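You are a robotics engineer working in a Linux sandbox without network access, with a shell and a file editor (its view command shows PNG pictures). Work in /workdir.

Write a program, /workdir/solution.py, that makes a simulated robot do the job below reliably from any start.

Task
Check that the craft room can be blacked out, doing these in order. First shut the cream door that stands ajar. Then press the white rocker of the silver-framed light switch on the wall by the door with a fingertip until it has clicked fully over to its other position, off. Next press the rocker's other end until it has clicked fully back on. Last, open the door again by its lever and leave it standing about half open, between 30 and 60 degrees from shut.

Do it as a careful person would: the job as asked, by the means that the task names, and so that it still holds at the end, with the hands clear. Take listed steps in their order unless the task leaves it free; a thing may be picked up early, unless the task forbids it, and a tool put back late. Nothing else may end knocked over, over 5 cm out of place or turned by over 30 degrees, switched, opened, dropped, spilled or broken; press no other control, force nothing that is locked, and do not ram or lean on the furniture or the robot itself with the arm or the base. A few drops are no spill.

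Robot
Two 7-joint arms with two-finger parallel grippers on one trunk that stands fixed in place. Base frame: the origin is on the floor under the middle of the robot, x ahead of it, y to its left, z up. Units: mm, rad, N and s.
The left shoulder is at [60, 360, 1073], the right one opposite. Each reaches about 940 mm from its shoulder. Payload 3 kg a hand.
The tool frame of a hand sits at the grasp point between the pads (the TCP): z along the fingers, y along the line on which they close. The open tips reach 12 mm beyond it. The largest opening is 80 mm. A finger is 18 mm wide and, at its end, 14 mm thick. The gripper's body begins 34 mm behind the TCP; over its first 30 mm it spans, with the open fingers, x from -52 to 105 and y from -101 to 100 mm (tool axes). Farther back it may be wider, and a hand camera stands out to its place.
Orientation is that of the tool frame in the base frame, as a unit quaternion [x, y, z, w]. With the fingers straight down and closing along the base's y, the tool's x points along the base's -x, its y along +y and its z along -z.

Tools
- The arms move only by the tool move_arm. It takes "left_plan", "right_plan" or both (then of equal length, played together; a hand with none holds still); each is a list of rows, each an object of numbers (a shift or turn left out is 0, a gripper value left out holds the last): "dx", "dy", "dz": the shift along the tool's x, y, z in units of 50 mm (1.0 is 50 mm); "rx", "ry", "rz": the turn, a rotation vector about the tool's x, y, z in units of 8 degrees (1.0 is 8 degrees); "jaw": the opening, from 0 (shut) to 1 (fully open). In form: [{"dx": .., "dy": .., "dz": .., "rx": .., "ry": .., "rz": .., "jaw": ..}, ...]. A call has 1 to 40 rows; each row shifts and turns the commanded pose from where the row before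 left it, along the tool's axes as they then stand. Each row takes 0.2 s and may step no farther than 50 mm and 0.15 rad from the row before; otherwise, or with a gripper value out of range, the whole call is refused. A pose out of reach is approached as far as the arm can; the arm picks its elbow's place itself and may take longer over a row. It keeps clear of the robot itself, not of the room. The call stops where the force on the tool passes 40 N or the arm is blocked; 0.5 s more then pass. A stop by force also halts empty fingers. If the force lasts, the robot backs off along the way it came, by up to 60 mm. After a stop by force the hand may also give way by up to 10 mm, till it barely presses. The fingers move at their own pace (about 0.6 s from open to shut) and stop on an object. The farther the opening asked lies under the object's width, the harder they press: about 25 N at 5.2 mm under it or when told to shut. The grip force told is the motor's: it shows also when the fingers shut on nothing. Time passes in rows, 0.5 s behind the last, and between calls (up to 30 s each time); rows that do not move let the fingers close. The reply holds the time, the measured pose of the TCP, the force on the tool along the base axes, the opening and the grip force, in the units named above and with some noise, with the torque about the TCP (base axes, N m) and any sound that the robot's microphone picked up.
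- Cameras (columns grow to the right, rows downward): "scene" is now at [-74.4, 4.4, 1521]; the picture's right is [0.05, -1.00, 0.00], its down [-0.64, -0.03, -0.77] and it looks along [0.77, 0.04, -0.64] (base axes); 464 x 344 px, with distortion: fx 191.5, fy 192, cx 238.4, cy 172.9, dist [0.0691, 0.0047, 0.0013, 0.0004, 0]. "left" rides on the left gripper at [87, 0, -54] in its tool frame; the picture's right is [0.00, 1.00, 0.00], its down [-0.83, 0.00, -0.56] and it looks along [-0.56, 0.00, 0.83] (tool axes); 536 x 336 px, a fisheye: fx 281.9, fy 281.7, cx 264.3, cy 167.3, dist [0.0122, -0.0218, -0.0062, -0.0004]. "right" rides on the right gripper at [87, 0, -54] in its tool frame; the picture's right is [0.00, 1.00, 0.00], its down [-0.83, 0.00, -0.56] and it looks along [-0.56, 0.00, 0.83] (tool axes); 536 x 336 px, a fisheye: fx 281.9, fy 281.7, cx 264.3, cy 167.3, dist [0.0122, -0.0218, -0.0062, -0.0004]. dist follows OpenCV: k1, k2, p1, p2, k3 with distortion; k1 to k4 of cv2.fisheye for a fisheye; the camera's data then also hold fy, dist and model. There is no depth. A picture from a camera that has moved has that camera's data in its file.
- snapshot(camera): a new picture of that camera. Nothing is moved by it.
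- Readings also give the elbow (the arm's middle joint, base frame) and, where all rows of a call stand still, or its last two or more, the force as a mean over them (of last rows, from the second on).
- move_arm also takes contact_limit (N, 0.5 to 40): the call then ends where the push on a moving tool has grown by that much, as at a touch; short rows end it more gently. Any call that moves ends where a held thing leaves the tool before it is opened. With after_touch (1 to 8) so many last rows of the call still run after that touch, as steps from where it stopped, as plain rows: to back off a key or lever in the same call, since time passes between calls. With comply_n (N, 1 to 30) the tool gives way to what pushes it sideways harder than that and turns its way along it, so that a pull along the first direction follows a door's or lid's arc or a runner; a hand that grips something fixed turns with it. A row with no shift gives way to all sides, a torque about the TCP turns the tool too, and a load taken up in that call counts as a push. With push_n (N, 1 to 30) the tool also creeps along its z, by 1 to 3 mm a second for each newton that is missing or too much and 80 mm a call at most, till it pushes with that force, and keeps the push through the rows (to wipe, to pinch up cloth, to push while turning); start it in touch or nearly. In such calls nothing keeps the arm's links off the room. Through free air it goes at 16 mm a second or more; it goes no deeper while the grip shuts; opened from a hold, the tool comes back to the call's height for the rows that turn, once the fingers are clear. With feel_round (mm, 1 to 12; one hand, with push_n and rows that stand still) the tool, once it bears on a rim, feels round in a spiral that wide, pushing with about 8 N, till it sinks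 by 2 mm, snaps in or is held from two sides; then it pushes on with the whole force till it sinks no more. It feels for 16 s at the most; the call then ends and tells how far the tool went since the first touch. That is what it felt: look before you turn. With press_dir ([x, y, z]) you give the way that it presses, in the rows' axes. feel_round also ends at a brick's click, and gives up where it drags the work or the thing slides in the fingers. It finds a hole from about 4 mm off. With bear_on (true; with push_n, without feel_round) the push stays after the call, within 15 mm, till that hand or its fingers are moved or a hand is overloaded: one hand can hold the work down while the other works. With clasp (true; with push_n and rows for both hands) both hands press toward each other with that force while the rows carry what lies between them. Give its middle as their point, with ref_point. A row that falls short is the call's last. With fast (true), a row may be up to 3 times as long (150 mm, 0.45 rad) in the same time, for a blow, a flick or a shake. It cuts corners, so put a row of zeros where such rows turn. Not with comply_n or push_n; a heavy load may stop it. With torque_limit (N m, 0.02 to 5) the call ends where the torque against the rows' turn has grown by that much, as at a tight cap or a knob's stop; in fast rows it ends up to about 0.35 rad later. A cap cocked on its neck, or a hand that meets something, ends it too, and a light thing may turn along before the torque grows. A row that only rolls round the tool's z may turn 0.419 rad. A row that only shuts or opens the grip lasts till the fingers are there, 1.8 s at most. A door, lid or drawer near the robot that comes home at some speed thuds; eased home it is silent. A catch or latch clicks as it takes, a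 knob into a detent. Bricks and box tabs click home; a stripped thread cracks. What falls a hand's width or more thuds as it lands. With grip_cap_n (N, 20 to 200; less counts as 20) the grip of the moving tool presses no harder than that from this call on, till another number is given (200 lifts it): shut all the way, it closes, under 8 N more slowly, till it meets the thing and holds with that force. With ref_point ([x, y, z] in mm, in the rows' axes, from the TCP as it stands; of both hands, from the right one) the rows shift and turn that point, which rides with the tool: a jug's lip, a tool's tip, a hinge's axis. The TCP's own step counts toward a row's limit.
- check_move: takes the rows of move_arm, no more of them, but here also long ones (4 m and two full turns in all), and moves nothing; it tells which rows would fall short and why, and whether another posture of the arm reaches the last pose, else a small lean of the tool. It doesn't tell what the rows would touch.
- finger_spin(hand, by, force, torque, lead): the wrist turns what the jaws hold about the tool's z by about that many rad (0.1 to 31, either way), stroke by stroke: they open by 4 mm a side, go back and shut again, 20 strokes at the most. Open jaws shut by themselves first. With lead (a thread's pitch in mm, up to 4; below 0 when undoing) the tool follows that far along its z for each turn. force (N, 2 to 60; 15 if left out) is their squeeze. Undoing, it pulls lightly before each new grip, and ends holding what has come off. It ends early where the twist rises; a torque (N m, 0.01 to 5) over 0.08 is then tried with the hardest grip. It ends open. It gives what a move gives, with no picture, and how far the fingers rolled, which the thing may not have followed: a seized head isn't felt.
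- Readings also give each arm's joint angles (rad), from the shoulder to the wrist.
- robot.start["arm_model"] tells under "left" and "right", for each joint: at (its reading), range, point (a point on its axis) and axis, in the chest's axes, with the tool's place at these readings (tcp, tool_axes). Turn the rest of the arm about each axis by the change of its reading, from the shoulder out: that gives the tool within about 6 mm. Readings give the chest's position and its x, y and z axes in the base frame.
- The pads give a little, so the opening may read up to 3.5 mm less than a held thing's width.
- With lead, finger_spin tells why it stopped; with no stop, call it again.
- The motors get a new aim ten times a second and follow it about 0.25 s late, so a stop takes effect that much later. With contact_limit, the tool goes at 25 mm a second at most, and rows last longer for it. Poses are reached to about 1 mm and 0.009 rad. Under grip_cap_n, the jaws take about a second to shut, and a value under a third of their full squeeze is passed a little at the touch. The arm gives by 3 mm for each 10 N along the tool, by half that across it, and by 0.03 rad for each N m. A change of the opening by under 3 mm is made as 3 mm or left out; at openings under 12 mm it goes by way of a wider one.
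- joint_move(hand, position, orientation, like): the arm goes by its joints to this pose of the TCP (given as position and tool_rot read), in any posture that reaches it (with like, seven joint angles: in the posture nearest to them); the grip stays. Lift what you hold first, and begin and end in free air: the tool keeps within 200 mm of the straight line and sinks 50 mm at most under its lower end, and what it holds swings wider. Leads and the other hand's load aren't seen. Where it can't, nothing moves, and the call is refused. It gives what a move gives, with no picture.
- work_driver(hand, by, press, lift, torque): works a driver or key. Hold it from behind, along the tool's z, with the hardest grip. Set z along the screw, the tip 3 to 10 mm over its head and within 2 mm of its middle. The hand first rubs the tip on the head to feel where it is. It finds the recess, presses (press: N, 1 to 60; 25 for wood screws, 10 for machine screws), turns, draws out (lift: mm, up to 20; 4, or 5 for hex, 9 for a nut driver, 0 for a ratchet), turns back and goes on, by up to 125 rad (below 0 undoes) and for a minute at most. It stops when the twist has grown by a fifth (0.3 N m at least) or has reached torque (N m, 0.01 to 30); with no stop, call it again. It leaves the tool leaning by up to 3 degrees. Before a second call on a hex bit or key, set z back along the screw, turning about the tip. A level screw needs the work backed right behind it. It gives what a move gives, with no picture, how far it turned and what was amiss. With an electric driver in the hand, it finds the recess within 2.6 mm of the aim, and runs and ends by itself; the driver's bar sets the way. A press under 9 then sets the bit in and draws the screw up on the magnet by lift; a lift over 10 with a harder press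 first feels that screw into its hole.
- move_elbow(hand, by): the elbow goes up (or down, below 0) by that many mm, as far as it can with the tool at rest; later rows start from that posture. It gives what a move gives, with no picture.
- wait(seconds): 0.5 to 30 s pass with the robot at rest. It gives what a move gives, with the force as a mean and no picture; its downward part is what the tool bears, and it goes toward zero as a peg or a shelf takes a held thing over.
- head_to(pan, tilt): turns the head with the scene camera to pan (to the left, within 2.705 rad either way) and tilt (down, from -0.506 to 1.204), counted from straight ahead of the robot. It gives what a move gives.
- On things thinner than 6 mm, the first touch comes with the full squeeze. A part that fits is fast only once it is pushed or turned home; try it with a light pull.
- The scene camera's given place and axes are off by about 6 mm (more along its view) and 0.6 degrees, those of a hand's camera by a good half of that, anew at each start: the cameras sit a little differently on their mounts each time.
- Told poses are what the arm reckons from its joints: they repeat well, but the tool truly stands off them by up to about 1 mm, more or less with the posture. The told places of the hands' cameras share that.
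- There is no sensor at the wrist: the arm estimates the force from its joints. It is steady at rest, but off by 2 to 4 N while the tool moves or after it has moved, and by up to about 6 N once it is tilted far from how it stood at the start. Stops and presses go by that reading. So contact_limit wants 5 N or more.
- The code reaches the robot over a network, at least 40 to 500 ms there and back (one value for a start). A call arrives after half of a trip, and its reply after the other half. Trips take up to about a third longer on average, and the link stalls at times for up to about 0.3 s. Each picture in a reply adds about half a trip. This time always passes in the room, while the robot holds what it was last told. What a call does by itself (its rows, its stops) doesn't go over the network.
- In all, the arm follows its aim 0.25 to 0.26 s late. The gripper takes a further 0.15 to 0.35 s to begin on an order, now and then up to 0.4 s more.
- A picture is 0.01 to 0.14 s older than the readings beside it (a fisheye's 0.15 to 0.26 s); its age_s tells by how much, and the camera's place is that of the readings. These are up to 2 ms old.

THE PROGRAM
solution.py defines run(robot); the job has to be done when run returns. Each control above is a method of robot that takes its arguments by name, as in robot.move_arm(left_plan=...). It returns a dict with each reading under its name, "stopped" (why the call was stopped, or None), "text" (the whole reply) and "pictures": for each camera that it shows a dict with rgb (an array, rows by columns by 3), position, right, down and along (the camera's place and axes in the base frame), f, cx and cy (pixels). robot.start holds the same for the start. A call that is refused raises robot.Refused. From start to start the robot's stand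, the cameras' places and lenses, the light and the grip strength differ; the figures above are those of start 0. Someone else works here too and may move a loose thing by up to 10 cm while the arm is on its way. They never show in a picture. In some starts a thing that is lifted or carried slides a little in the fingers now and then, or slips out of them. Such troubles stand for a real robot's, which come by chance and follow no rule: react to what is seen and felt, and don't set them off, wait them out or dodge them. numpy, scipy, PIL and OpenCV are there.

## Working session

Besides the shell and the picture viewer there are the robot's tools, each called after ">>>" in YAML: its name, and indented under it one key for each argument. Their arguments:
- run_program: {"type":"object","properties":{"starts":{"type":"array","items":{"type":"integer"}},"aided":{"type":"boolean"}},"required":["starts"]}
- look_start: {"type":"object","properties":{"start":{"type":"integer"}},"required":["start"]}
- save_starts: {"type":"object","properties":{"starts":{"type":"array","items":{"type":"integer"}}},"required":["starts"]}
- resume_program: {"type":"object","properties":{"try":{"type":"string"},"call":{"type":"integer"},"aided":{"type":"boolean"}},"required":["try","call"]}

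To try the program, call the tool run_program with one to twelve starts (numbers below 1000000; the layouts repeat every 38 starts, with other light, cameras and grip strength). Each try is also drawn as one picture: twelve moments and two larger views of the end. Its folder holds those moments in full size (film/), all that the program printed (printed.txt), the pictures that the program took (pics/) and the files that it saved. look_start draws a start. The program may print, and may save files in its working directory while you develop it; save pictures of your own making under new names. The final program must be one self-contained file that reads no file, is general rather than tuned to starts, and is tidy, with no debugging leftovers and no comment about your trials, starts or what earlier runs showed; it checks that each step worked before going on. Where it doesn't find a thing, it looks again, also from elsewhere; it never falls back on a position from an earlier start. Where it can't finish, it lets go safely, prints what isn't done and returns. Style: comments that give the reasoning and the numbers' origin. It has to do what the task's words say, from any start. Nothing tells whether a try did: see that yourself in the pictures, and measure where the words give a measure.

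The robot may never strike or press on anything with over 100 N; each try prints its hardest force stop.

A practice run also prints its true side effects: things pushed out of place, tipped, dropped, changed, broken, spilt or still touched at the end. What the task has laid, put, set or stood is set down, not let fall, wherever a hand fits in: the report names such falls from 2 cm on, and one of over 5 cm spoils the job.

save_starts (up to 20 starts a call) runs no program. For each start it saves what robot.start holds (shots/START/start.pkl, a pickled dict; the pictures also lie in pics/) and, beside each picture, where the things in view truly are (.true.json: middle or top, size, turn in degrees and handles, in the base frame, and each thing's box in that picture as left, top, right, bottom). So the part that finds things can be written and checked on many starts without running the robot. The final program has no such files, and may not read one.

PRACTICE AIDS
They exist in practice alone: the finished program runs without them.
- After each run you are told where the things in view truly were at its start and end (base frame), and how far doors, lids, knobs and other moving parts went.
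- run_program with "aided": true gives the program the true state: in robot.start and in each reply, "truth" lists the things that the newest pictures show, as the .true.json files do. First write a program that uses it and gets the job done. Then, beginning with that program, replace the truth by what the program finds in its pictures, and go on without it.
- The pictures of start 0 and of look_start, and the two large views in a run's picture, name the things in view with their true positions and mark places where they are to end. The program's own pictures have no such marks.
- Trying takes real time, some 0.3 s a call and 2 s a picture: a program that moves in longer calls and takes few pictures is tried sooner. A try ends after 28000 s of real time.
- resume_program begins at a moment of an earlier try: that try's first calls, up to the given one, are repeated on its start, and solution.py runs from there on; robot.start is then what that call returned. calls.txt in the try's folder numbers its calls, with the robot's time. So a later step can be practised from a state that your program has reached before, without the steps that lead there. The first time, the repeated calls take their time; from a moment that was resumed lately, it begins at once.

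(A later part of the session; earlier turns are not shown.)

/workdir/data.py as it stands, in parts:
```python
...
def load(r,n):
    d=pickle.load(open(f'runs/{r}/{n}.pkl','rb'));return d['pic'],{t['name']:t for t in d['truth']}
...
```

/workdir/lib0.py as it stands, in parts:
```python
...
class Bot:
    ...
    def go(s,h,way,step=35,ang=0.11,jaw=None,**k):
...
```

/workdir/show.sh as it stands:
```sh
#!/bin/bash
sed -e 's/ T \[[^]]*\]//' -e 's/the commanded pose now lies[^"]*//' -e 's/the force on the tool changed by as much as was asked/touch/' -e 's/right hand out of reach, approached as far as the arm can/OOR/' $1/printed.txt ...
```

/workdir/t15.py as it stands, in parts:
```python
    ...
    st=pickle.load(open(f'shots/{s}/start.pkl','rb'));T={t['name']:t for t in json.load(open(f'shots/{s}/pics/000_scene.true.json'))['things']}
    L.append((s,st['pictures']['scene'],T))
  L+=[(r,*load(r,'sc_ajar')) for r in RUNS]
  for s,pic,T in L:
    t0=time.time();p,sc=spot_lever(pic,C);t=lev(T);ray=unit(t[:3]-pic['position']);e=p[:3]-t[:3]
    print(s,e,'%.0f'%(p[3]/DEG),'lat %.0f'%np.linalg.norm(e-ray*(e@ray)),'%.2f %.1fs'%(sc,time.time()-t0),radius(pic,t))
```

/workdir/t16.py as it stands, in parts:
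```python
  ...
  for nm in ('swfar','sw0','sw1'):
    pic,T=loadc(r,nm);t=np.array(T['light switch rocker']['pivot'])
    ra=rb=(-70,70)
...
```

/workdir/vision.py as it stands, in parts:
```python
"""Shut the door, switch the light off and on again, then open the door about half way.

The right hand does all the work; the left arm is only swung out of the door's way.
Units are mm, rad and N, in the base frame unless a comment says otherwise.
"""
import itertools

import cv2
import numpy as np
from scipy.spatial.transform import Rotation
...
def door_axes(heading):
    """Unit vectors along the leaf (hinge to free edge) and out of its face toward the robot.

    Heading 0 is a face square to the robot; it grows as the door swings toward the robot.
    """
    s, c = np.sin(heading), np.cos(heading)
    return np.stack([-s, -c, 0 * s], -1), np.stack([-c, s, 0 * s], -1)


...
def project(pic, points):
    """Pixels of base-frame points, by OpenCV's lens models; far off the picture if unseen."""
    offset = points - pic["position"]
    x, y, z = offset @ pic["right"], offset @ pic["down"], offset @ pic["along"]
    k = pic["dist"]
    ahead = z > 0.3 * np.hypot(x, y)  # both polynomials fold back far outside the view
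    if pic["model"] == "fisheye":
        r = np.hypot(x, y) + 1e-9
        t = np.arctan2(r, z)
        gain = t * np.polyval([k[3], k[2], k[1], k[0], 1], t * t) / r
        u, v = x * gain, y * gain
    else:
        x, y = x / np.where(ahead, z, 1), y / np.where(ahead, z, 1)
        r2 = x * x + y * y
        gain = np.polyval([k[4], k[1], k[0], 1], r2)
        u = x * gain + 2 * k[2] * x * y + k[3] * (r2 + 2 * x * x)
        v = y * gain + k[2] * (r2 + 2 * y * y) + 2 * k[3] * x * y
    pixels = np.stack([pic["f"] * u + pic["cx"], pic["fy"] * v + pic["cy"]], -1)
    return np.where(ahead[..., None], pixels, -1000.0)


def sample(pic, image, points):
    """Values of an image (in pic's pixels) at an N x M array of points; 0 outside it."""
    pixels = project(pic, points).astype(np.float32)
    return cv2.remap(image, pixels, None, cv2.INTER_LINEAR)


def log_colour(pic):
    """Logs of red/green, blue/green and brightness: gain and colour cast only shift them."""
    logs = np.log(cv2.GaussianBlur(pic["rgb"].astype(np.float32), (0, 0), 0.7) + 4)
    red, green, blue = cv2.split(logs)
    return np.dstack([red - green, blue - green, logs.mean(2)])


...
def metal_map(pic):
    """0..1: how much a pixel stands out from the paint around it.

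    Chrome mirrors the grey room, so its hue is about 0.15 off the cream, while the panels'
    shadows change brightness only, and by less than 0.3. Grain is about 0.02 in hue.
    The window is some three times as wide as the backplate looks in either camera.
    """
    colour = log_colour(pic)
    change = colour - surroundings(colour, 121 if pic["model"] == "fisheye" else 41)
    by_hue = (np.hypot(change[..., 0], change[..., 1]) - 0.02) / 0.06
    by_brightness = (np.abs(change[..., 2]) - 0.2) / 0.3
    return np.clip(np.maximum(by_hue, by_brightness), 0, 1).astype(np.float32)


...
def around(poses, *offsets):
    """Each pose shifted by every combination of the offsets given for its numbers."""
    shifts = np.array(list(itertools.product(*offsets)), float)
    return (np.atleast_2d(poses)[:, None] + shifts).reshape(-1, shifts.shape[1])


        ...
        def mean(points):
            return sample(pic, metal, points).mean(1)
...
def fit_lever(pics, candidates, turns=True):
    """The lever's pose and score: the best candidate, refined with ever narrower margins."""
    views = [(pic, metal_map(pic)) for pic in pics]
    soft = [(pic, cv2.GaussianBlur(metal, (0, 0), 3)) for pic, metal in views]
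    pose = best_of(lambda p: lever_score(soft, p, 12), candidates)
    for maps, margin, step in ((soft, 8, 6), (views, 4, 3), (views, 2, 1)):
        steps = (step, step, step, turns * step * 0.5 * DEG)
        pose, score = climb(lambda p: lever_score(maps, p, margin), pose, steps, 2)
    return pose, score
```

```bash
cd /workdir && cat > main.py <<'E'
"""Shut the door, switch the light off and on again, then open the door about half way.

The right hand does all the work; the left arm is only swung out of the door's way.
Things are found by laying their known outlines over the pictures. A thing's pose is
(x, y, z, heading), and points on it are (along, out, up); see door_axes. The lever's pose
is that of the place where its spindle meets the door's face, the switch's that of the
rocker's middle. A hand's pose is (position of the TCP, tool axes as columns).
Units are mm, rad and N, in the base frame unless a comment says otherwise.
"""
import itertools
from collections import namedtuple

import cv2
import numpy as np
from scipy.spatial.transform import Rotation

AHEAD, LEFT, UP = np.eye(3)
DEG = np.pi / 180

# Sizes of the fittings, measured in rectified hand-camera pictures.
PLATE_HALF_WIDTH, PLATE_TOP, PLATE_BOTTOM, PLATE_THICKNESS = 20.0, 59.0, -88.0, 3.0
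# Of the lever's arched bar only the side that mirrors the room stands out: a band along here.
BAND = np.array([(-15, 60, 2), (-30, 60, 3), (-45, 60, 4), (-60, 60, 4),
                 (-75, 59, 3), (-88, 58, 1), (-100, 57, -1), (-112, 56, -2)], float)
BAND_HALF_WIDTH = 4.5
ROCKER_HALF_WIDTH, ROCKER_HALF_HEIGHT, FRAME_HALF = 22.0, 28.0, 41.0

# Corners of one fully open, black finger pad as the hand camera sees it from its nominal
# place: (right, down) in the plane through the TCP, 94 mm ahead. The other is its mirror image.
PAD_OUTLINE = np.array([(38.4, 28.3), (48.7, 28.3), (55.3, 40.9),
                        (49.2, 51.9), (40.7, 51.9), (36.0, 37.7)])
PAD_DEPTH = 94.0

# A place for the hand at a thing: the TCP's point on it, and how many degrees the fingers are
# turned from pointing square at it (to the left, downward, about themselves). With no roll the
# jaws close vertically and the camera rides on the right, looking 34 degrees to the left.
Stance = namedtuple("Stance", "point yaw pitch roll", defaults=(0,))

# Views of the lever. The fingers stay 90 mm from the bar and do not hide it.
FAR_VIEW = Stance((45, 190, 130), 8, 11)
CLOSE_VIEWS = (Stance((-40, 155, 135), -5, 20), Stance((32, 172, 30), 15, 10))
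SIDE_VIEW = Stance((32, 163, 100), 15, 15)  # keeps the wrist off the trunk with the door ajar
# The shut tips reach 14 mm past the TCP; 150 mm up, the gripper's body is clear of the lever.
DOOR_PUSH = Stance((0, 14, 150), 0, 8)
# Both grips put the bar (axis about 52 mm out) a little behind the middle of the pads.
BAR_GRIP = Stance((-80, 48, 0), 18, 15)  # far enough from the spindle to turn the lever
BEND_GRIP = Stance((-7, 44, 0), 44, 12)  # from beside the door's edge, to pull it wide

# At the wall the hand is rolled and pitched 29 degrees: level, the wrist is at its limits.
# The camera then looks nearly square at the wall. These are taken from the shut door's lever.
CHANGE_OVER = Stance((20, 330, 180), -5, 20)  # room to swing the wrist round
WALL_VIEWS = [Stance((along, 280, up), 0, 29, 90)
              for along, up in ((300, 230), (300, 60), (500, 200), (300, 380))]
# These are taken from the switch.
SWITCH_VIEWS = (Stance((-30, 140, 70), 0, 29, 90), Stance((30, 110, 50), 0, 29, 90))
BEFORE_SWITCH = Stance((0, 90, 20), 0, 29, 90)

# Joint angles that pick the arm's posture, well inside the joints' ranges for the work ahead.
PARKED_POSTURE = [-1.57, -0.2, 0.0, 1.7, 0.0, 1.6, 0.0]
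LOOKING_POSTURE = [0.7, -0.4, 0.3, 2.5, -1.6, 1.2, 0.6]
SWITCH_POSTURE = [0.0, -0.8, 0.0, 2.7, 0.0, 0.2, 0.0]
LEVER_POSTURE = [0.6, -0.2, 0.2, 2.5, -2.3, 0.8, 0.9]

LEVER_TURN = 36.5 * DEG  # the latch is free from about 30 degrees; the lever's stop is at 40
PAST_LATCH = 3 * DEG  # the bolt meets its strike at 1.5 degrees
# The door swings at the robot. With the bar grip the wrist meets the trunk near 30 degrees, and
# the bend grip is within the wrist's range from about 20, so the grip is changed in between.
CHANGE_GRIP = 23 * DEG
# Well inside the 30 to 60 asked for, yet short of the 45 at which the leaf may reach the stand.
HALF_OPEN = 40 * DEG


class Trouble(Exception):
    """A step cannot be finished; the message says why."""


# ---------------------------------------------------------------- geometry

def turn(axis, angle):
    return Rotation.from_rotvec(axis * angle).as_matrix()


def distance(a, b):
    return float(np.linalg.norm(a[:3] - b[:3]))


def door_axes(heading):
    """Unit vectors along the leaf (hinge to free edge) and out of its face toward the robot.

    Heading 0 is a face square to the robot; it grows as the door swings toward the robot.
    """
    s, c = np.sin(heading), np.cos(heading)
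    return np.stack([-s, -c, 0 * s], -1), np.stack([-c, s, 0 * s], -1)


def place(poses, points):
    """Base-frame places (N x M) of M points on things at N poses."""
    poses, points = np.atleast_2d(poses), np.atleast_2d(points)
    along, out = door_axes(poses[:, 3])
    return (poses[:, None, :3] + points[:, 0, None] * along[:, None]
            + points[:, 1, None] * out[:, None] + points[:, 2, None] * UP)


def swung(lever, radius, angle):
    """The lever's pose once the door has swung that much farther open."""
    before, after = door_axes(lever[3])[0], door_axes(lever[3] + angle)[0]
    return np.append(lever[:3] + radius * (after - before), lever[3] + angle)


def swing_between(a, b, radius):
    """The angle by which the door has swung if a point on it went from a to b."""
    return 2 * np.arcsin(min(np.linalg.norm(a[:2] - b[:2]) / (2 * radius), 1))


def hand_pose(thing, stance, back=0.0):
    """The hand's pose for a stance at a thing, drawn back along the fingers by some mm."""
    along, out = door_axes(thing[3])
    axes = (turn(-along, stance.pitch * DEG) @ turn(UP, stance.yaw * DEG)
            @ turn(-out, stance.roll * DEG) @ np.column_stack([along, -UP, -out]))
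    return place(thing, stance.point)[0, 0] - back * axes[:, 2], axes


# ---------------------------------------------------------------- pictures

def project(pic, points):
    """Pixels of base-frame points, by OpenCV's lens models; far off the picture if unseen."""
    offset = points - pic["position"]
    x, y, z = offset @ pic["right"], offset @ pic["down"], offset @ pic["along"]
    k = pic["dist"]
    ahead = z > 0.3 * np.hypot(x, y)  # both polynomials fold back far outside the view
    if pic["model"] == "fisheye":
        r = np.hypot(x, y) + 1e-9
        t = np.arctan2(r, z)
        gain = t * np.polyval([k[3], k[2], k[1], k[0], 1], t * t) / r
        u, v = x * gain, y * gain
    else:
        x, y = x / np.where(ahead, z, 1), y / np.where(ahead, z, 1)
        r2 = x * x + y * y
        gain = np.polyval([k[4], k[1], k[0], 1], r2)
        u = x * gain + 2 * k[2] * x * y + k[3] * (r2 + 2 * x * x)
        v = y * gain + k[2] * (r2 + 2 * y * y) + 2 * k[3] * x * y
    pixels = np.stack([pic["f"] * u + pic["cx"], pic["fy"] * v + pic["cy"]], -1)
    return np.where(ahead[..., None], pixels, -1000.0)


def sample(pic, image, points):
    """Values of an image (in pic's pixels) at an N x M array of points; 0 outside it."""
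    return cv2.remap(image, project(pic, points).astype(np.float32), None, cv2.INTER_LINEAR)


def log_colour(pic):
    """Logs of red/green, blue/green and brightness: gain and colour cast only shift them."""
    logs = np.log(cv2.GaussianBlur(pic["rgb"].astype(np.float32), (0, 0), 0.7) + 4)
    red, green, blue = cv2.split(logs)
    return np.dstack([red - green, blue - green, logs.mean(2)])


def light_map(pic):
    return log_colour(pic)[..., 2].copy()


def metal_map(pic):
    """0..1: how much a pixel stands out from the paint around it.

    Chrome mirrors the grey room, so its hue is about 0.15 off the cream, while the panels'
    shadows change brightness only, and by less than 0.3. Grain is about 0.02 in hue.
    """
    colour = log_colour(pic)
    # The paint is the median over some three backplate widths; OpenCV wants 8 bits for that.
    low, span = np.float32([-0.4, -0.6, 1.0]), np.float32([0.8, 1.0, 4.6])
    coded = np.clip((colour - low) / span * 255 + 0.5, 0, 255).astype(np.uint8)
    paint = cv2.medianBlur(coded, 121 if pic["model"] == "fisheye" else 41) * span / 255 + low
    change = colour - paint
    by_hue = (np.hypot(change[..., 0], change[..., 1]) - 0.02) / 0.06
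    by_brightness = (np.abs(change[..., 2]) - 0.2) / 0.3
    return np.clip(np.maximum(by_hue, by_brightness), 0, 1).astype(np.float32)


def cream_map(pic):
    """0..1 for the head camera: the door is 0.12 yellower than the white walls and arms."""
    colour = cv2.GaussianBlur(log_colour(pic), (0, 0), 1)
    yellow = colour[..., 0] / 2 - colour[..., 1]
    lit = colour[..., 2] > np.percentile(colour[..., 2], 30)
    white = float(np.percentile(yellow[lit], 25))
    return np.clip((yellow - white - 0.035) / 0.06, 0, 1)


# ---------------------------------------------------------------- fitting outlines

def span(low, high, step):
    return np.arange(low, high + step / 2, step)


def around(poses, *offsets):
    """Each pose shifted by every combination of the offsets given for its numbers."""
    shifts = np.array(list(itertools.product(*offsets)), float)
    return (np.atleast_2d(poses)[:, None] + shifts).reshape(-1, shifts.shape[1])


def best_of(score, poses):
    """The best pose and its score, worked out in batches that cv2.remap can take."""
    scores = np.concatenate([score(poses[i:i + 4000]) for i in range(0, len(poses), 4000)])
    return poses[np.argmax(scores)], float(scores.max())


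def climb(score, pose, steps):
    """Pattern search from a pose, down to a quarter of the steps; a step of 0 fixes a number."""
    for scale in (1, 0.5, 0.25):
        offsets = [(0, -scale * s, scale * s) if s else (0,) for s in steps]
        for _ in range(20):
            before = pose
            pose, value = best_of(score, around(pose, *offsets))
            if np.array_equal(pose, before):
                break
    return pose, value


def outline(half_width, top, bottom, out, grow):
    """Six points on each side of an upright rectangle that is grown by some mm."""
    t = (np.arange(6) + 0.5) / 6
    heights, widths = bottom + t * (top - bottom), (2 * t - 1) * half_width * 0.8
    return np.array([(side * (half_width + grow), out, h) for side in (-1, 1) for h in heights]
                    + [(w, out, h) for h in (top + grow, bottom - grow) for w in widths])


def camera_axes(pic):
    return np.array([pic["right"], pic["down"], pic["along"]])


def fit_mount(pic):
    """How far the hand camera sits off its told place (in its own axes), and the fit's score.

    The open pads are at a known place in the hand, so their shift in the picture tells it.
    They are darker than door or wall by more than 0.6 in log brightness.
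    """
    light, axes = light_map(pic), camera_axes(pic)
    rim = np.concatenate([PAD_OUTLINE + t * (np.roll(PAD_OUTLINE, 1, 0) - PAD_OUTLINE)
                          for t in (0.25, 0.5, 0.75)])

    def light_on_rim(shifts, scale):
        pad = np.c_[rim.mean(0) + scale * (rim - rim.mean(0)), np.full(len(rim), PAD_DEPTH)]
        pads = np.concatenate([pad, pad * (-1, 1, 1)])
        return sample(pic, light, pic["position"] + (pads - shifts[:, None]) @ axes)

    def score(shifts):
        return np.clip((light_on_rim(shifts, 1.08) - light_on_rim(shifts, 0.92)) / 0.6, 0, 1).mean(1)

    # The mount is off by some 2 mm across the view and 4 mm along it; try four times that.
    shifts = around(np.zeros(3), span(-8, 8, 1), span(-8, 8, 1), span(-16, 16, 2))
    return climb(score, best_of(score, shifts)[0], (0.5, 0.5, 1))


def lever_score(views, poses, margin):
    """Up to 1 for each pose: metal inside the lever's outline and paint outside it.

    The outline is sampled `margin` mm to either side; a wide margin forgives a rough pose.
    """
    inner, outer = (place(poses, outline(PLATE_HALF_WIDTH, PLATE_TOP, PLATE_BOTTOM,
                                         PLATE_THICKNESS, grow)) for grow in (-margin, margin))
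    band = place(poses, BAND)
    along = door_axes(poses[:, 3])[0][:, None]
    total = 0
    for pic, metal in views:
        # On a round bar the band's width lies square to both the bar and the line of sight.
        side = np.cross(along, band - pic["position"])
        side /= np.linalg.norm(side, axis=-1, keepdims=True)
        inside, outside = max(BAND_HALF_WIDTH - margin, 0) * side, (BAND_HALF_WIDTH + margin) * side
        for weight, on, off in ((0.5, inner, outer), (0.25, band + inside, band + outside),
                                (0.25, band - inside, band - outside)):
            total = total + weight * (sample(pic, metal, on) - sample(pic, metal, off)).mean(1)
    return total / len(views)


def spot_lever(pic, candidates):
    """The best candidate in a head-camera picture and its score: a lever with cream around it."""
    views, cream = [(pic, metal_map(pic))], cream_map(pic)
    leaf = np.array([(along, 0, up) for along in (0, -100, -200) for up in (-150, -110, 90, 150)])
    return best_of(lambda poses: (lever_score(views, poses, 10)
                                  * sample(pic, cream, place(poses, leaf)).mean(1)), candidates)


def fit_lever(pics, candidates):
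    """The lever's pose and score: the best candidate, refined with ever narrower margins."""
    sharp = [(pic, metal_map(pic)) for pic in pics]
    soft = [(pic, cv2.GaussianBlur(metal, (0, 0), 3)) for pic, metal in sharp]
    pose, score = best_of(lambda poses: lever_score(soft, poses, 12), candidates)
    for views, margin, step in ((soft, 8, 6), (sharp, 4, 3), (sharp, 2, 1)):
        # The heading takes two views to tell; with one, the candidate's own is kept.
        steps = (step, step, step, step * 0.5 * DEG if len(pics) > 1 else 0)
        pose, score = climb(lambda poses: lever_score(views, poses, margin), pose, steps)
    return pose, score


def switch_score(views, poses, margin):
    """Up to 1 for each pose: a white rocker in a darker frame on a lighter wall.

    Both steps are about 0.3 in log brightness. The frame's shadow blurs its outer edge over
    some 10 mm, so that edge only confirms the find and the rocker's edge places it.
    """
    rocker, border = (place(poses, outline(ROCKER_HALF_WIDTH, ROCKER_HALF_HEIGHT,
                                           -ROCKER_HALF_HEIGHT, 0, grow))
                      for grow in (-margin, margin))
    wall, frame = (place(poses, outline(FRAME_HALF, FRAME_HALF, -FRAME_HALF, 0, grow))
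                   for grow in (18, -7))
    total = 0
    for pic, light in views:
        for weight, lighter, darker in ((0.7, rocker, border), (0.3, wall, frame)):
            step = sample(pic, light, lighter) - sample(pic, light, darker)
            total = total + weight * np.clip(step / 0.25, -1, 1).mean(1)
    return total / len(views)


def fit_switch(pics, candidates):
    """The switch's pose and score, as in fit_lever; it keeps the candidates' heading."""
    views = [(pic, light_map(pic)) for pic in pics]
    pose, score = best_of(lambda poses: switch_score(views, poses, 6), candidates)
    for margin in (4, 2):
        steps = (margin, margin / 2, margin / 2, 0)
        pose, score = climb(lambda poses: switch_score(views, poses, margin), pose, steps)
    return pose, score


# ---------------------------------------------------------------- the arms and cameras

class Hand:
    """One arm: turns poses into rows and keeps its last readings."""

    def __init__(self, robot, name):
        self.robot, self.name = robot, name
        self.clicks = 0
        self.mount_shift, self.mount_score = np.zeros(3), 0.5  # a worse fit is not the pads
        self.note(robot.start)
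        self.aim = self.pose  # the commanded pose, from which the next row counts

    def note(self, reply):
        self.pose = (np.array(reply[f"{self.name}_position"], float),
                     Rotation.from_quat(reply[f"{self.name}_tool_rot"]).as_matrix())
        self.opening = reply[f"{self.name}_opening"]
        self.stopped = reply["stopped"]
        self.clicks += sum(line.count("click") for line in reply["text"].splitlines()
                           if line.startswith("heard"))

    def play(self, rows, **options):
        """Send rows, 40 to a call; False if the arm was stopped or they were out of its reach."""
        for first in range(0, len(rows), 40):
            reply = self.robot.move_arm(**{f"{self.name}_plan": rows[first:first + 40]}, **options)
            self.note(reply)
            if self.stopped or "out of reach" in reply["text"]:
                self.aim = self.pose
                return False
        return True

    def move(self, poses, step, jaw=None, **options):
        """Go on from the commanded pose through these, by `step` mm and 0.11 rad a row at most."""
        position, axes = self.aim
        rows = []
        for goal, goal_axes in poses:
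            spin = Rotation.from_matrix(axes.T @ goal_axes).as_rotvec()
            count = int(np.ceil(max(distance(goal, position) / step,
                                    np.linalg.norm(spin) / 0.11, 1)))
            for _ in range(count):
                values = np.append(axes.T @ (goal - position) / 50, spin / (8 * DEG)) / count
                row = dict(zip(("dx", "dy", "dz", "rx", "ry", "rz"), values.tolist()))
                rows.append(row if jaw is None else {**row, "jaw": jaw})
                axes = axes @ turn(spin, 1 / count)
            position = goal
        self.aim = poses[-1]
        return self.play(rows, **options)

    def travel(self, *poses, jaw=None):
        """Move through free air, counting from the measured pose so that errors do not add up."""
        self.aim = self.pose
        self.move(poses, 35, jaw)
        if self.stopped:
            raise Trouble(f"the {self.name} arm met something: {self.stopped}")

    def change_posture(self, pose, posture):
        position, axes = pose
        self.note(self.robot.joint_move(hand=self.name, position=position.tolist(), like=posture,
                                        orientation=Rotation.from_matrix(axes).as_quat().tolist()))
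        self.aim = self.pose
        if self.stopped:
            raise Trouble(f"the {self.name} arm met something: {self.stopped}")

    def press(self, shift, force):
        """Creep on by a shift; True if it met that force first.

        At 5 mm a second the 0.25 s that a stop takes adds only some 4 N.
        """
        position, axes = self.aim
        self.move([(position + shift, axes)], 1, contact_limit=force)
        return bool(self.stopped)

    def set_jaw(self, jaw):
        self.play([{"jaw": jaw}] * 2)

    def let_go(self):
        """Open the jaws to 56 mm and draw them straight back, slowly."""
        self.set_jaw(0.7)
        position, axes = self.aim = self.pose
        self.move([(position - 55 * axes[:, 2], axes)], 15)

    def look(self):
        """A picture of the hand's camera, with the camera's place corrected."""
        self.note(self.robot.wait(seconds=0.5))  # pictures are up to 0.26 s old
        pic = self.robot.snapshot(camera=self.name)["pictures"][self.name]
        if self.opening > 79 and self.mount_score < 0.9:
            shift, score = fit_mount(pic)
            if score > self.mount_score:
                self.mount_shift, self.mount_score = shift, score
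        return {**pic, "position": pic["position"] + self.mount_shift @ camera_axes(pic)}

    def look_from(self, poses):
        """A picture from each pose; open jaws leave the middle of the view free."""
        pics = []
        for pose in poses:
            self.travel(pose, jaw=1.0)
            pics.append(self.look())
        return pics


def head_look(robot, pan, tilt):
    robot.head_to(pan=pan, tilt=tilt)
    robot.wait(seconds=0.5)
    return robot.snapshot(camera="scene")["pictures"]["scene"]


def clear_the_view(robot, hand):
    """Draw both hands back from the door and park the left arm at the side, off its sweep."""
    left = Hand(robot, "left")
    (_, y, z), axes = left.pose
    left.travel((np.array([380, y + 30, z]), axes))
    left.change_posture((np.array([60.0, 840, 1300]), turn(UP, 90 * DEG) @ axes), PARKED_POSTURE)
    (_, y, z), axes = hand.pose
    hand.travel((np.array([400, y - 30, z]), axes), (np.array([400.0, -360, 1280]), axes))


# ---------------------------------------------------------------- finding things

def lever_from_head(robot, candidates, pan, tilt):
    """The lever's rough pose and the head camera's place; the head looks about if need be."""
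    for more_pan, more_tilt in ((0, 0), (0.3, 0), (-0.3, 0), (0, -0.25), (0, 0.25)):
        pic = head_look(robot, pan + more_pan, tilt + more_tilt)
        lever, score = spot_lever(pic, candidates)
        if score > 0.25:  # a few pixels wide, the lever scores about 0.5
            return lever, pic["position"]
    raise Trouble("the head camera does not find the door's lever")


def lever_from_hand(hand, guess, candidates, views):
    """The lever's pose to about 3 mm, from views that are taken around the guess."""
    elsewhere = np.zeros(4)
    for _ in range(4):
        pics = hand.look_from([hand_pose(guess + elsewhere, view) for view in views])
        lever, score = fit_lever(pics, candidates)
        if score < 0.45:  # a true fit scores about 0.75; from higher up the chrome mirrors other things
            elsewhere += (0, -15, 30, 0)
        elif distance(lever, guess) > 60:  # seen from afar: go and look from close by
            guess = lever
        else:
            return lever
    raise Trouble("the hand camera does not find the door's lever")


def near(lever):
    """Candidates for a lever that is known to some 30 mm and 20 degrees."""
    return around(lever, *[span(-40, 40, 8)] * 3, span(-20, 20, 10) * DEG)


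def find_lever(robot, hand):
    """Find the lever with nothing known but that it is in reach, about a metre up."""
    anywhere = around(np.zeros(4), span(250, 1000, 12), span(-500, 600, 10), [1000],
                      span(0, 40, 20) * DEG)
    guess, eye = lever_from_head(robot, anywhere, 0.1, 0.55)
    # That gives the line of sight; the hand camera tells how far along it the lever is.
    line = [np.append(eye + k * (guess[:3] - eye), guess[3]) for k in span(0.75, 1.25, 0.012)]
    candidates = around(line, [0], span(-24, 24, 8), span(-24, 24, 8), span(-10, 10, 10) * DEG)
    hand.change_posture(hand_pose(guess, FAR_VIEW), LOOKING_POSTURE)
    guess = lever_from_hand(hand, guess, candidates, [FAR_VIEW])
    return lever_from_hand(hand, guess, near(guess), CLOSE_VIEWS)


def find_radius(robot, lever):
    """The distance from the spindle to the hinge: how far the cream goes in the door's plane."""
    reach = span(300, 1200, 4)
    points = place(lever, [(-r, 0, up) for up in span(-400, 400, 50) for r in reach])
    for pan in (0.4, 0.2, 0.6):
        pic = head_look(robot, pan, 0.4)
        cream = np.median(sample(pic, cream_map(pic), points.reshape(-1, len(reach), 3)), 0)
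        radius = reach[np.argmax(np.cumsum(cream - 0.5))]
        if 530 < radius < 900:  # room doors are 610 to 930 mm wide
            return radius
    raise Trouble("the door's hinge side is not to be seen")


def find_switch(hand, shut):
    """Find the switch on the wall past the shut door's free edge, and measure it from close by."""
    hand.travel(hand_pose(shut, CHANGE_OVER))
    hand.change_posture(hand_pose(shut, WALL_VIEWS[0]), SWITCH_POSTURE)
    wall = place(shut, around(np.zeros(3), span(130, 750, 6), (0, 25), span(-250, 450, 6)))[0]
    candidates = np.c_[wall, np.full(len(wall), shut[3])]
    for view in WALL_VIEWS:
        guess, score = fit_switch(hand.look_from([hand_pose(shut, view)]), candidates)
        if score > 0.5:  # a true fit scores 0.7 to 1
            pics = hand.look_from([hand_pose(guess, close) for close in SWITCH_VIEWS])
            switch, score = fit_switch(pics, around(guess, span(-40, 40, 5), span(-20, 20, 4),
                                                    span(-20, 20, 4), [0]))
            if score > 0.5:
                return switch
    raise Trouble("the light switch is not to be seen")


# ---------------------------------------------------------------- the steps

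def shut_door(hand, lever, radius):
    """Push the door along its arc until the latch clicks; returns the shut door's lever."""
    for force in (28, 36):  # a catch takes up to 25 N; at 40 the arm stops by itself
        start = hand_pose(lever, DOOR_PUSH)[0]
        hand.travel(hand_pose(lever, DOOR_PUSH, 100), jaw=0.0)
        hand.travel(hand_pose(lever, DOOR_PUSH, 25))
        clicks, swing = hand.clicks, 0.0
        for _ in range(8):
            # Swing it until something resists, then creep: the bolt rides up its strike for
            # about 20 mm. If the door goes on past that, it was only stiff.
            hand.move([hand_pose(swung(lever, radius, -swing - more), DOOR_PUSH)
                       for more in span(0, 24, 1) * DEG], 15, contact_limit=7)
            inward = -door_axes(lever[3] - swing_between(start, hand.pose[0], radius))[1]
            home = hand.press(35 * inward, force)
            swing = swing_between(start, hand.pose[0], radius)
            if home:
                break
        pushed = swung(lever, radius, -swing)
        hand.travel(hand_pose(pushed, DOOR_PUSH, 110))
        latched = hand.clicks > clicks
        lever = lever_from_hand(hand, pushed, near(pushed), CLOSE_VIEWS)
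        sprang_back = (lever - pushed)[:3] @ door_axes(lever[3])[1]
        if latched and sprang_back < 10:
            return lever
    raise Trouble("the door does not latch")


def flip_rocker(hand, switch, ends, brighter):
    """Press these ends in turn (1 top, -1 bottom) until the light changes; returns that end.

    An end that is already down does not give, so trying it does no harm.
    """
    def brightness():
        return float(np.median(light_map(hand.look())))

    inward = -door_axes(switch[3])[1]
    hand.travel(hand_pose(switch, BEFORE_SWITCH), jaw=0.0)
    before = brightness()
    for end in ends:
        # The pitched tips touch 17 mm ahead of the TCP and 2 mm above it. They are set 18 mm
        # from the rocker's middle, 10 mm inside its end, and start some 15 mm off it.
        ready = hand_pose(switch, BEFORE_SWITCH._replace(point=(0, 36, 18 * end - 2)))
        hand.travel(ready)
        clicks = hand.clicks
        for depth, force in ((32, 14), (12, 28)):  # lightly first; a switch takes up to 25 N
            hand.press(depth * inward, force)
            if hand.clicks > clicks:
                break
        hand.travel(ready, hand_pose(switch, BEFORE_SWITCH))
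        change = (brightness() - before) * (1 if brighter else -1)
        if change > 0.08:  # the lamp makes about 0.4 in log brightness
            return end
    raise Trouble("the light does not change when the rocker is pressed")


def hold_pose(lever, grip, down=0.0):
    """The pose of a hand that holds the lever, with the lever turned down by an angle."""
    position, axes = hand_pose(lever, grip)
    spin = turn(door_axes(lever[3])[1], down)
    return lever[:3] + spin @ (position - lever[:3]), spin @ axes


def unlatch(hand, lever, radius):
    """Turn the held lever down, draw the door past its latch and ease the lever up again.

    Returns whether the door came.
    """
    def bearing():
        offset = hand.pose[0] - lever[:3]
        return np.arctan2(-offset @ UP, -offset @ door_axes(lever[3])[0])

    # The arm gives under the lever's spring, by some 8 degrees; measure that and make up for it.
    level, down, free = bearing(), 0.0, True
    for _ in range(3):
        missing = min(LEVER_TURN - (bearing() - level), 52 * DEG - down)
        if free and missing > DEG:
            angles = np.linspace(down, down + missing, int(missing / (3 * DEG)) + 2)[1:]
            free = hand.move([hold_pose(lever, BAR_GRIP, a) for a in angles], 5)
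            down += missing
    ajar = swung(lever, radius, PAST_LATCH)
    # A door that is still latched is not pulled harder than a free one may need.
    free = free and hand.move([hold_pose(ajar, BAR_GRIP, down)], 5, contact_limit=25)
    # The last 15 degrees go slowly, so that the lever comes home quietly.
    angles = [*np.linspace(down, 15 * DEG, 10), *np.linspace(15 * DEG, 0, 26)]
    hand.move([hold_pose(ajar if free else lever, BAR_GRIP, a) for a in angles], 5)
    return free


def pull_door(hand, lever, radius, grip, swing, latched=False):
    """Take the lever, pull the door open by an angle and let go.

    Returns where the lever is if it stayed in the fingers; the caller looks whether it did.
    """
    hold = hold_pose(lever, grip)
    hand.travel(hand_pose(lever, grip, 70), hand_pose(lever, grip, 37), jaw=0.7)
    hand.move([hold], 5, contact_limit=8)
    if distance(hand.pose[0], hold[0]) < 8:
        hand.set_jaw(0.0)
        holding = 10 < hand.opening < 26  # the bar is 16 to 19 mm thick
        if holding and (not latched or unlatch(hand, lever, radius)):
            # Giving way sideways takes up what the hinge's place is off by.
            first = PAST_LATCH if latched else 0.0
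            hand.move([hold_pose(swung(lever, radius, angle), grip)
                       for angle in span(first + DEG, swing, DEG)], 15, comply_n=6)
    went = swing_between(hold[0], hand.pose[0], radius)
    hand.let_go()
    return swung(lever, radius, went)


def open_door(robot, hand, shut, radius):
    """Open the door by its lever and take the hand away; returns the angle that it is seen at.

    Each pull starts from where the door is seen to be, so a missed or lost grip is made good.
    """
    hand.travel(hand_pose(shut, WALL_VIEWS[0]))
    hand.change_posture(hand_pose(shut, BAR_GRIP, 230), LEVER_POSTURE)
    arc = [swung(shut, radius, angle) for angle in span(0, 62, 0.5) * DEG]
    candidates = around(arc, [0], span(-24, 24, 8), [0], [0])
    # Beside the leaf's edge and pointing down, the hand hides nothing from the head.
    resting = hand_pose(np.array([300.0, -130, 1150, 0]), Stance((0, 0, 0), 0, 63))
    lever, angle = shut, 0.0
    for _ in range(7):
        if angle < CHANGE_GRIP - 3 * DEG:
            guess = pull_door(hand, lever, radius, BAR_GRIP, CHANGE_GRIP - angle,
                              latched=angle < PAST_LATCH - DEG)
            lever = lever_from_hand(hand, guess, candidates, [SIDE_VIEW])
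            angle = swing_between(shut, lever, radius)
            continue
        pull_door(hand, lever, radius, BEND_GRIP, HALF_OPEN - angle)
        position, axes = hand.pose
        way_out = [hand.pose, (position - 150 * LEFT + 60 * UP, turn(LEFT, 0.4) @ axes), resting]
        hand.travel(*way_out[1:])
        lever, _ = lever_from_head(robot, candidates, 0.3, 0.8)
        angle = swing_between(shut, lever, radius)
        if angle > 57 * DEG:  # the angle is measured to about 3 degrees
            raise Trouble("the door has swung too far open")
        if angle > 33 * DEG:
            return angle
        hand.travel(*way_out[1::-1])
        if angle < CHANGE_GRIP + 3 * DEG:  # wider open, there is no room for the side view
            lever = lever_from_hand(hand, lever, candidates, [SIDE_VIEW])
            angle = swing_between(shut, lever, radius)
    raise Trouble(f"the door only came to {angle / DEG:.0f} degrees")


def run(robot):
    hand = Hand(robot, "right")
    to_do = ["shut the door", "switch the light off", "switch it on again", "open the door"]
    try:
        clear_the_view(robot, hand)
        ajar = find_lever(robot, hand)
        radius = find_radius(robot, ajar)
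        shut = shut_door(hand, ajar, radius)
        to_do.pop(0)
        switch = find_switch(hand, shut)
        end = flip_rocker(hand, switch, (1, -1, 1, -1), brighter=False)
        to_do.pop(0)
        flip_rocker(hand, switch, (-end, -end, -end), brighter=True)
        to_do.pop(0)
        angle = open_door(robot, hand, shut, radius)
        print(f"Done: door shut, light off and on again, door left {angle / DEG:.0f} degrees open.")
    except (Trouble, robot.Refused) as trouble:
        print(f"Not done: {', '.join(to_do)}. Reason: {trouble}")
        hand.let_go()
E
cat > dev.py <<'E'


# ---- development harness
import pickle as _pk, time as _tm
np.set_printoptions(precision=1, suppress=True, linewidth=220)
class _Proxy:
    def __init__(s, r): s._r = r; s.n = 0
    def __getattr__(s, k):
        a = getattr(s._r, k)
        if k not in ('move_arm', 'joint_move', 'snapshot', 'head_to', 'wait'): return a
        def f(**kw):
            s.n += 1; o = a(**kw)
            if k == 'snapshot':
                pic = o['pictures'][kw['camera']]; _pk.dump(pic, open(f'p{s.n:03d}.pkl', 'wb'))
                print(s.n, 'snap', kw['camera'], 'light %.2f' % np.median(light_map(pic)))
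            elif k in ('move_arm', 'joint_move'):
                h = 'left' if 'left_plan' in kw or kw.get('hand') == 'left' else 'right'
                ex = [l[:110] for l in o['text'].split('\n') if not l.startswith(('left_', 'right_', 'chest', 'head pan', 'clock', 'left joints', 'right joints', 'stops so far'))]
                print(s.n, k[0], o['clock'], len(kw.get(h + '_plan', [])), {a: b for a, b in kw.items() if a in ('contact_limit', 'comply_n')} or '', o[h + '_position'], 'F', o[h + '_force'], o[h + '_opening'], np.round(o[h + '_joint angles'], 2).tolist(), ex or '')
            return o
        return f
def _log(name):
    fn = globals()[name]
    def g(*a, **k):
        t = _tm.process_time(); r = fn(*a, **k)
        def sh(v):
            if isinstance(v, np.ndarray) and v.shape == (4,): return v * [1, 1, 1, 1 / DEG]
            return round(v, 2) if isinstance(v, float) else v
        print('   ==', name, *([sh(v) for v in r] if isinstance(r, tuple) else [sh(r)]), '%.1fs' % (_tm.process_time() - t)); return r
    globals()[name] = g
for _n in ('fit_mount', 'spot_lever', 'fit_lever', 'fit_switch', 'find_radius', 'pull_door', 'unlatch', 'flip_rocker'): _log(_n)
_run = run
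def run(robot): _run(_Proxy(robot))
E
cat > t17.py <<'E'
from main import *;from data import *;import time
def cal(r,n):
    pic,T=load(r,n)
    if pic['model']=='fisheye':
        sh,sc=fit_mount(load(r,'far')[0]);pic['position']=pic['position']+sh@camera_axes(pic)
    return pic,T
for r in RUNS:
    print(r,fit_mount(load(r,'far')[0]))
    anywhere = around(np.zeros(4), span(250, 1000, 12), span(-500, 600, 10), [1000],span(0, 40, 20) * DEG)
    pic,T=cal(r,'sc_ajar');t=lev(T);guess,s=spot_lever(pic,anywhere);eye=pic['position'];print(' head',guess-t,s)
    line = [np.append(eye + k * (guess[:3] - eye), guess[3]) for k in span(0.75, 1.25, 0.012)]
    candidates = around(line, [0], span(-24, 24, 8), span(-24, 24, 8), span(-10, 10, 10) * DEG)
    g,s=fit_lever([cal(r,'far')[0]],candidates);print(' far',(g-t)*[1,1,1,57],s)
    g,s=fit_lever([cal(r,n)[0] for n in('ajar0','ajar1')],near(g));print(' close',(g-t)*[1,1,1,57],s)
    print(' false',fit_lever([cal(r,'far')[0]],candidates+[0,0,250,0])[1],fit_lever([cal(r,'far')[0]],candidates+[0,250,0,0])[1],spot_lever(pic,anywhere[np.linalg.norm(anywhere[:,:2]-guess[:2],axis=1)>80])[1])
    shut=lev(load(r,'shut0')[1])+[1,1,1,1*DEG]
    try:
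        sw=np.array(load(r,'sw0')[1]['light switch rocker']['pivot'])
        wall = place(shut, around(np.zeros(3), span(130, 750, 6), (0, 25), span(-250, 450, 6)))[0]
        C = np.c_[wall, np.full(len(wall), shut[3])];t0=time.time()
        g,s=fit_switch([cal(r,'swfar')[0]],C);print(' swfar',g[:3]-sw,s,time.time()-t0,'false',fit_switch([cal(r,'swfar')[0]],C[np.linalg.norm(C[:,1:3]-sw[1:],axis=1)>50])[1])
        g,s=fit_switch([cal(r,n)[0] for n in('sw0','sw1')],around(g, span(-40, 40, 5), span(-20, 20, 4),span(-20, 20, 4), [0]));print(' sw',g[:3]-sw,s)
        arc = [swung(shut, 735, angle) for angle in span(0, 62, 0.5) * DEG];C=around(arc, [0], span(-24, 24, 8), [0], [0])
        pic,T=cal(r,'mid');g,s=fit_lever([pic],C);print(' mid',(g-lev(T))*[1,1,1,57],s,T['door']['now'])
        pic,T=cal(r,'sc_open');g,s=spot_lever(pic,C);print(' open',(g-lev(T))*[1,1,1,57],s,T['door']['now'],swing_between(shut,g,735)/DEG)
    except FileNotFoundError as e:print(e)
E
python3 t17.py
```

```text
008_start3 (array([-1.5,  1.4, -5. ]), 0.9584793448448181)
 head [ -4.2  -5.3 -20.    0.1] 0.4241824448108673
 far [-9.  -1.1  2.3  5. ] 0.5196544528007507
 close [-1.8  0.9 -0.7  0.7] 0.7686527967453003
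 false 0.1184680238366127 0.37494558095932007 0.1837715059518814
 swfar [13.1 -3.  -4. ] 1.0 0.33292579650878906 false 0.3390887379646301
 sw [-1.4  1.   0.8] 0.9972906708717346
 mid [-5.7 -1.5  1.8  1.4] 0.6796514987945557 15.1
 open [-25.6  -2.8   1.    2.9] 0.527437686920166 15.1 16.83753621474917
008_start7 (array([-0.2,  2.1, -4. ]), 0.9415081739425659)
 head [ 27.8   4.7 -20.    0.1] 0.4664211571216583
 far [10.4  0.5 -1.7 -5. ] 0.6234849691390991
 close [ 1.9 -0.2 -0.4 -0.5] 0.7297618389129639
 false 0.16746391355991364 0.085771843791008 0.2634980082511902
 swfar [ 8.6 -1.  -3.2] 0.9982806444168091 0.3360786437988281 false 0.40479952096939087
 sw [-4.4 -1.2 -1.2] 0.9992169737815857
 mid [-5.3 -1.2  2.2  1. ] 0.6941498517990112 15.0
 open [-2.3  6.   1.   1. ] 0.5364503860473633 15.0 14.999999999999998
009_start22 (array([-1.1,  0.2, -4.2]), 0.9287014007568359)
 head [ 51.8   4.7 -20.    0.1] 0.38194409012794495
 far [ 8.3  2.8 -2.8 -5. ] 0.5815603733062744
 close [-1.5 -1.  -0.6  1. ] 0.7392942309379578
 false 0.06327900290489197 0.24197466671466827 0.2738551199436188
 swfar [-1.9  2.   1.5] 0.9997469782829285 0.3244960308074951 false 0.3974478244781494
 sw [-4.9  0.   0. ] 0.9717860221862793
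 mid [-6.3 -1.   2.   1.1] 0.695779025554657 22.9
 open [ 9.2  4.1  1.  -0.4] 0.44349542260169983 39.9 38.5
009_start4 (array([ 0.6,  0.2, -0.8]), 0.9248005747795105)
 head [ 27.8   4.7 -20.    0.1] 0.4324267506599426
 far [-10.   -3.4   0.5   5. ] 0.6058407425880432
 close [-1.5 -0.9 -1.2  0.9] 0.7538359761238098
 false 0.0936649739742279 0.22520044445991516 0.23709729313850403
 swfar [ 8.6  0.  -4. ] 0.9914062023162842 0.3263542652130127 false 0.47094982862472534
 sw [-5.4  1.   0.2] 0.9993410110473633
 mid [-6.3 -1.2  1.2  1.1] 0.742132306098938 22.9
 open [-4.5 -0.3  1.   1. ] 0.5065637826919556 40.0 39.54328348772162
009_start6 (array([ 2.8, -2. , -6.5]), 0.9458321332931519)
 head [ 19.8   4.7 -20.    0.1] 0.45071324706077576
 far [-15.   -3.7   6.4   5. ] 0.5557072758674622
 close [-0.7  0.5  1.9  0.4] 0.787891149520874
 false 0.10143251717090607 0.14985699951648712 0.22561557590961456
 swfar [11.1 -2.  -2. ] 1.0 0.35059332847595215 false 0.34165096282958984
 sw [1.1 0.  0.5] 0.9950445890426636
 mid [-5.6 -1.2  2.5  1.1] 0.7260535359382629 22.9
 open [-10.3  -3.2   1.    1.6] 0.5754078030586243 39.9 39.819533935263934
```

```bash
cd /workdir && python3 - <<'E'
s=open('main.py').read()
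s=s.replace("""SIDE_VIEW = Stance((32, 163, 100), 15, 15)  # keeps the wrist off the trunk with the door ajar
""","""# With the door swung toward the robot, these keep the wrist off the trunk.
SIDE_VIEWS = (Stance((32, 163, 120), 15, 15), Stance((65, 145, 5), 25, 10))
""").replace("[SIDE_VIEW]","SIDE_VIEWS").replace("no room for the side view","no room for the side views")
s=s.replace("if score > 0.25:  # a few pixels wide, the lever scores about 0.5","if score > 0.3:  # only a few pixels wide, the lever scores 0.4 to 0.6")
open('main.py','w').write(s)
import json,collections
D=collections.defaultdict(list)
for k in range(38):
    T={t['name']:t for t in json.load(open(f'shots/{k}/pics/000_scene.true.json'))['things']}
    D[tuple(T['door']['pivot'][:2])].append(k)
print(dict(D))
E
cat main.py dev.py > solution.py
```

```text
{(748.0, 692.0): [0, 3, 6, 9], (798.0, 692.0): [1, 10, 14, 18, 26], (798.0, 742.0): [2, 5, 8, 11, 13, 15, 17, 19, 21, 23, 25, 27, 29, 31, 32, 33, 34, 35, 36, 37], (848.0, 692.0): [4, 12, 16, 20, 24, 30], (848.0, 742.0): [7, 22, 28]}
```

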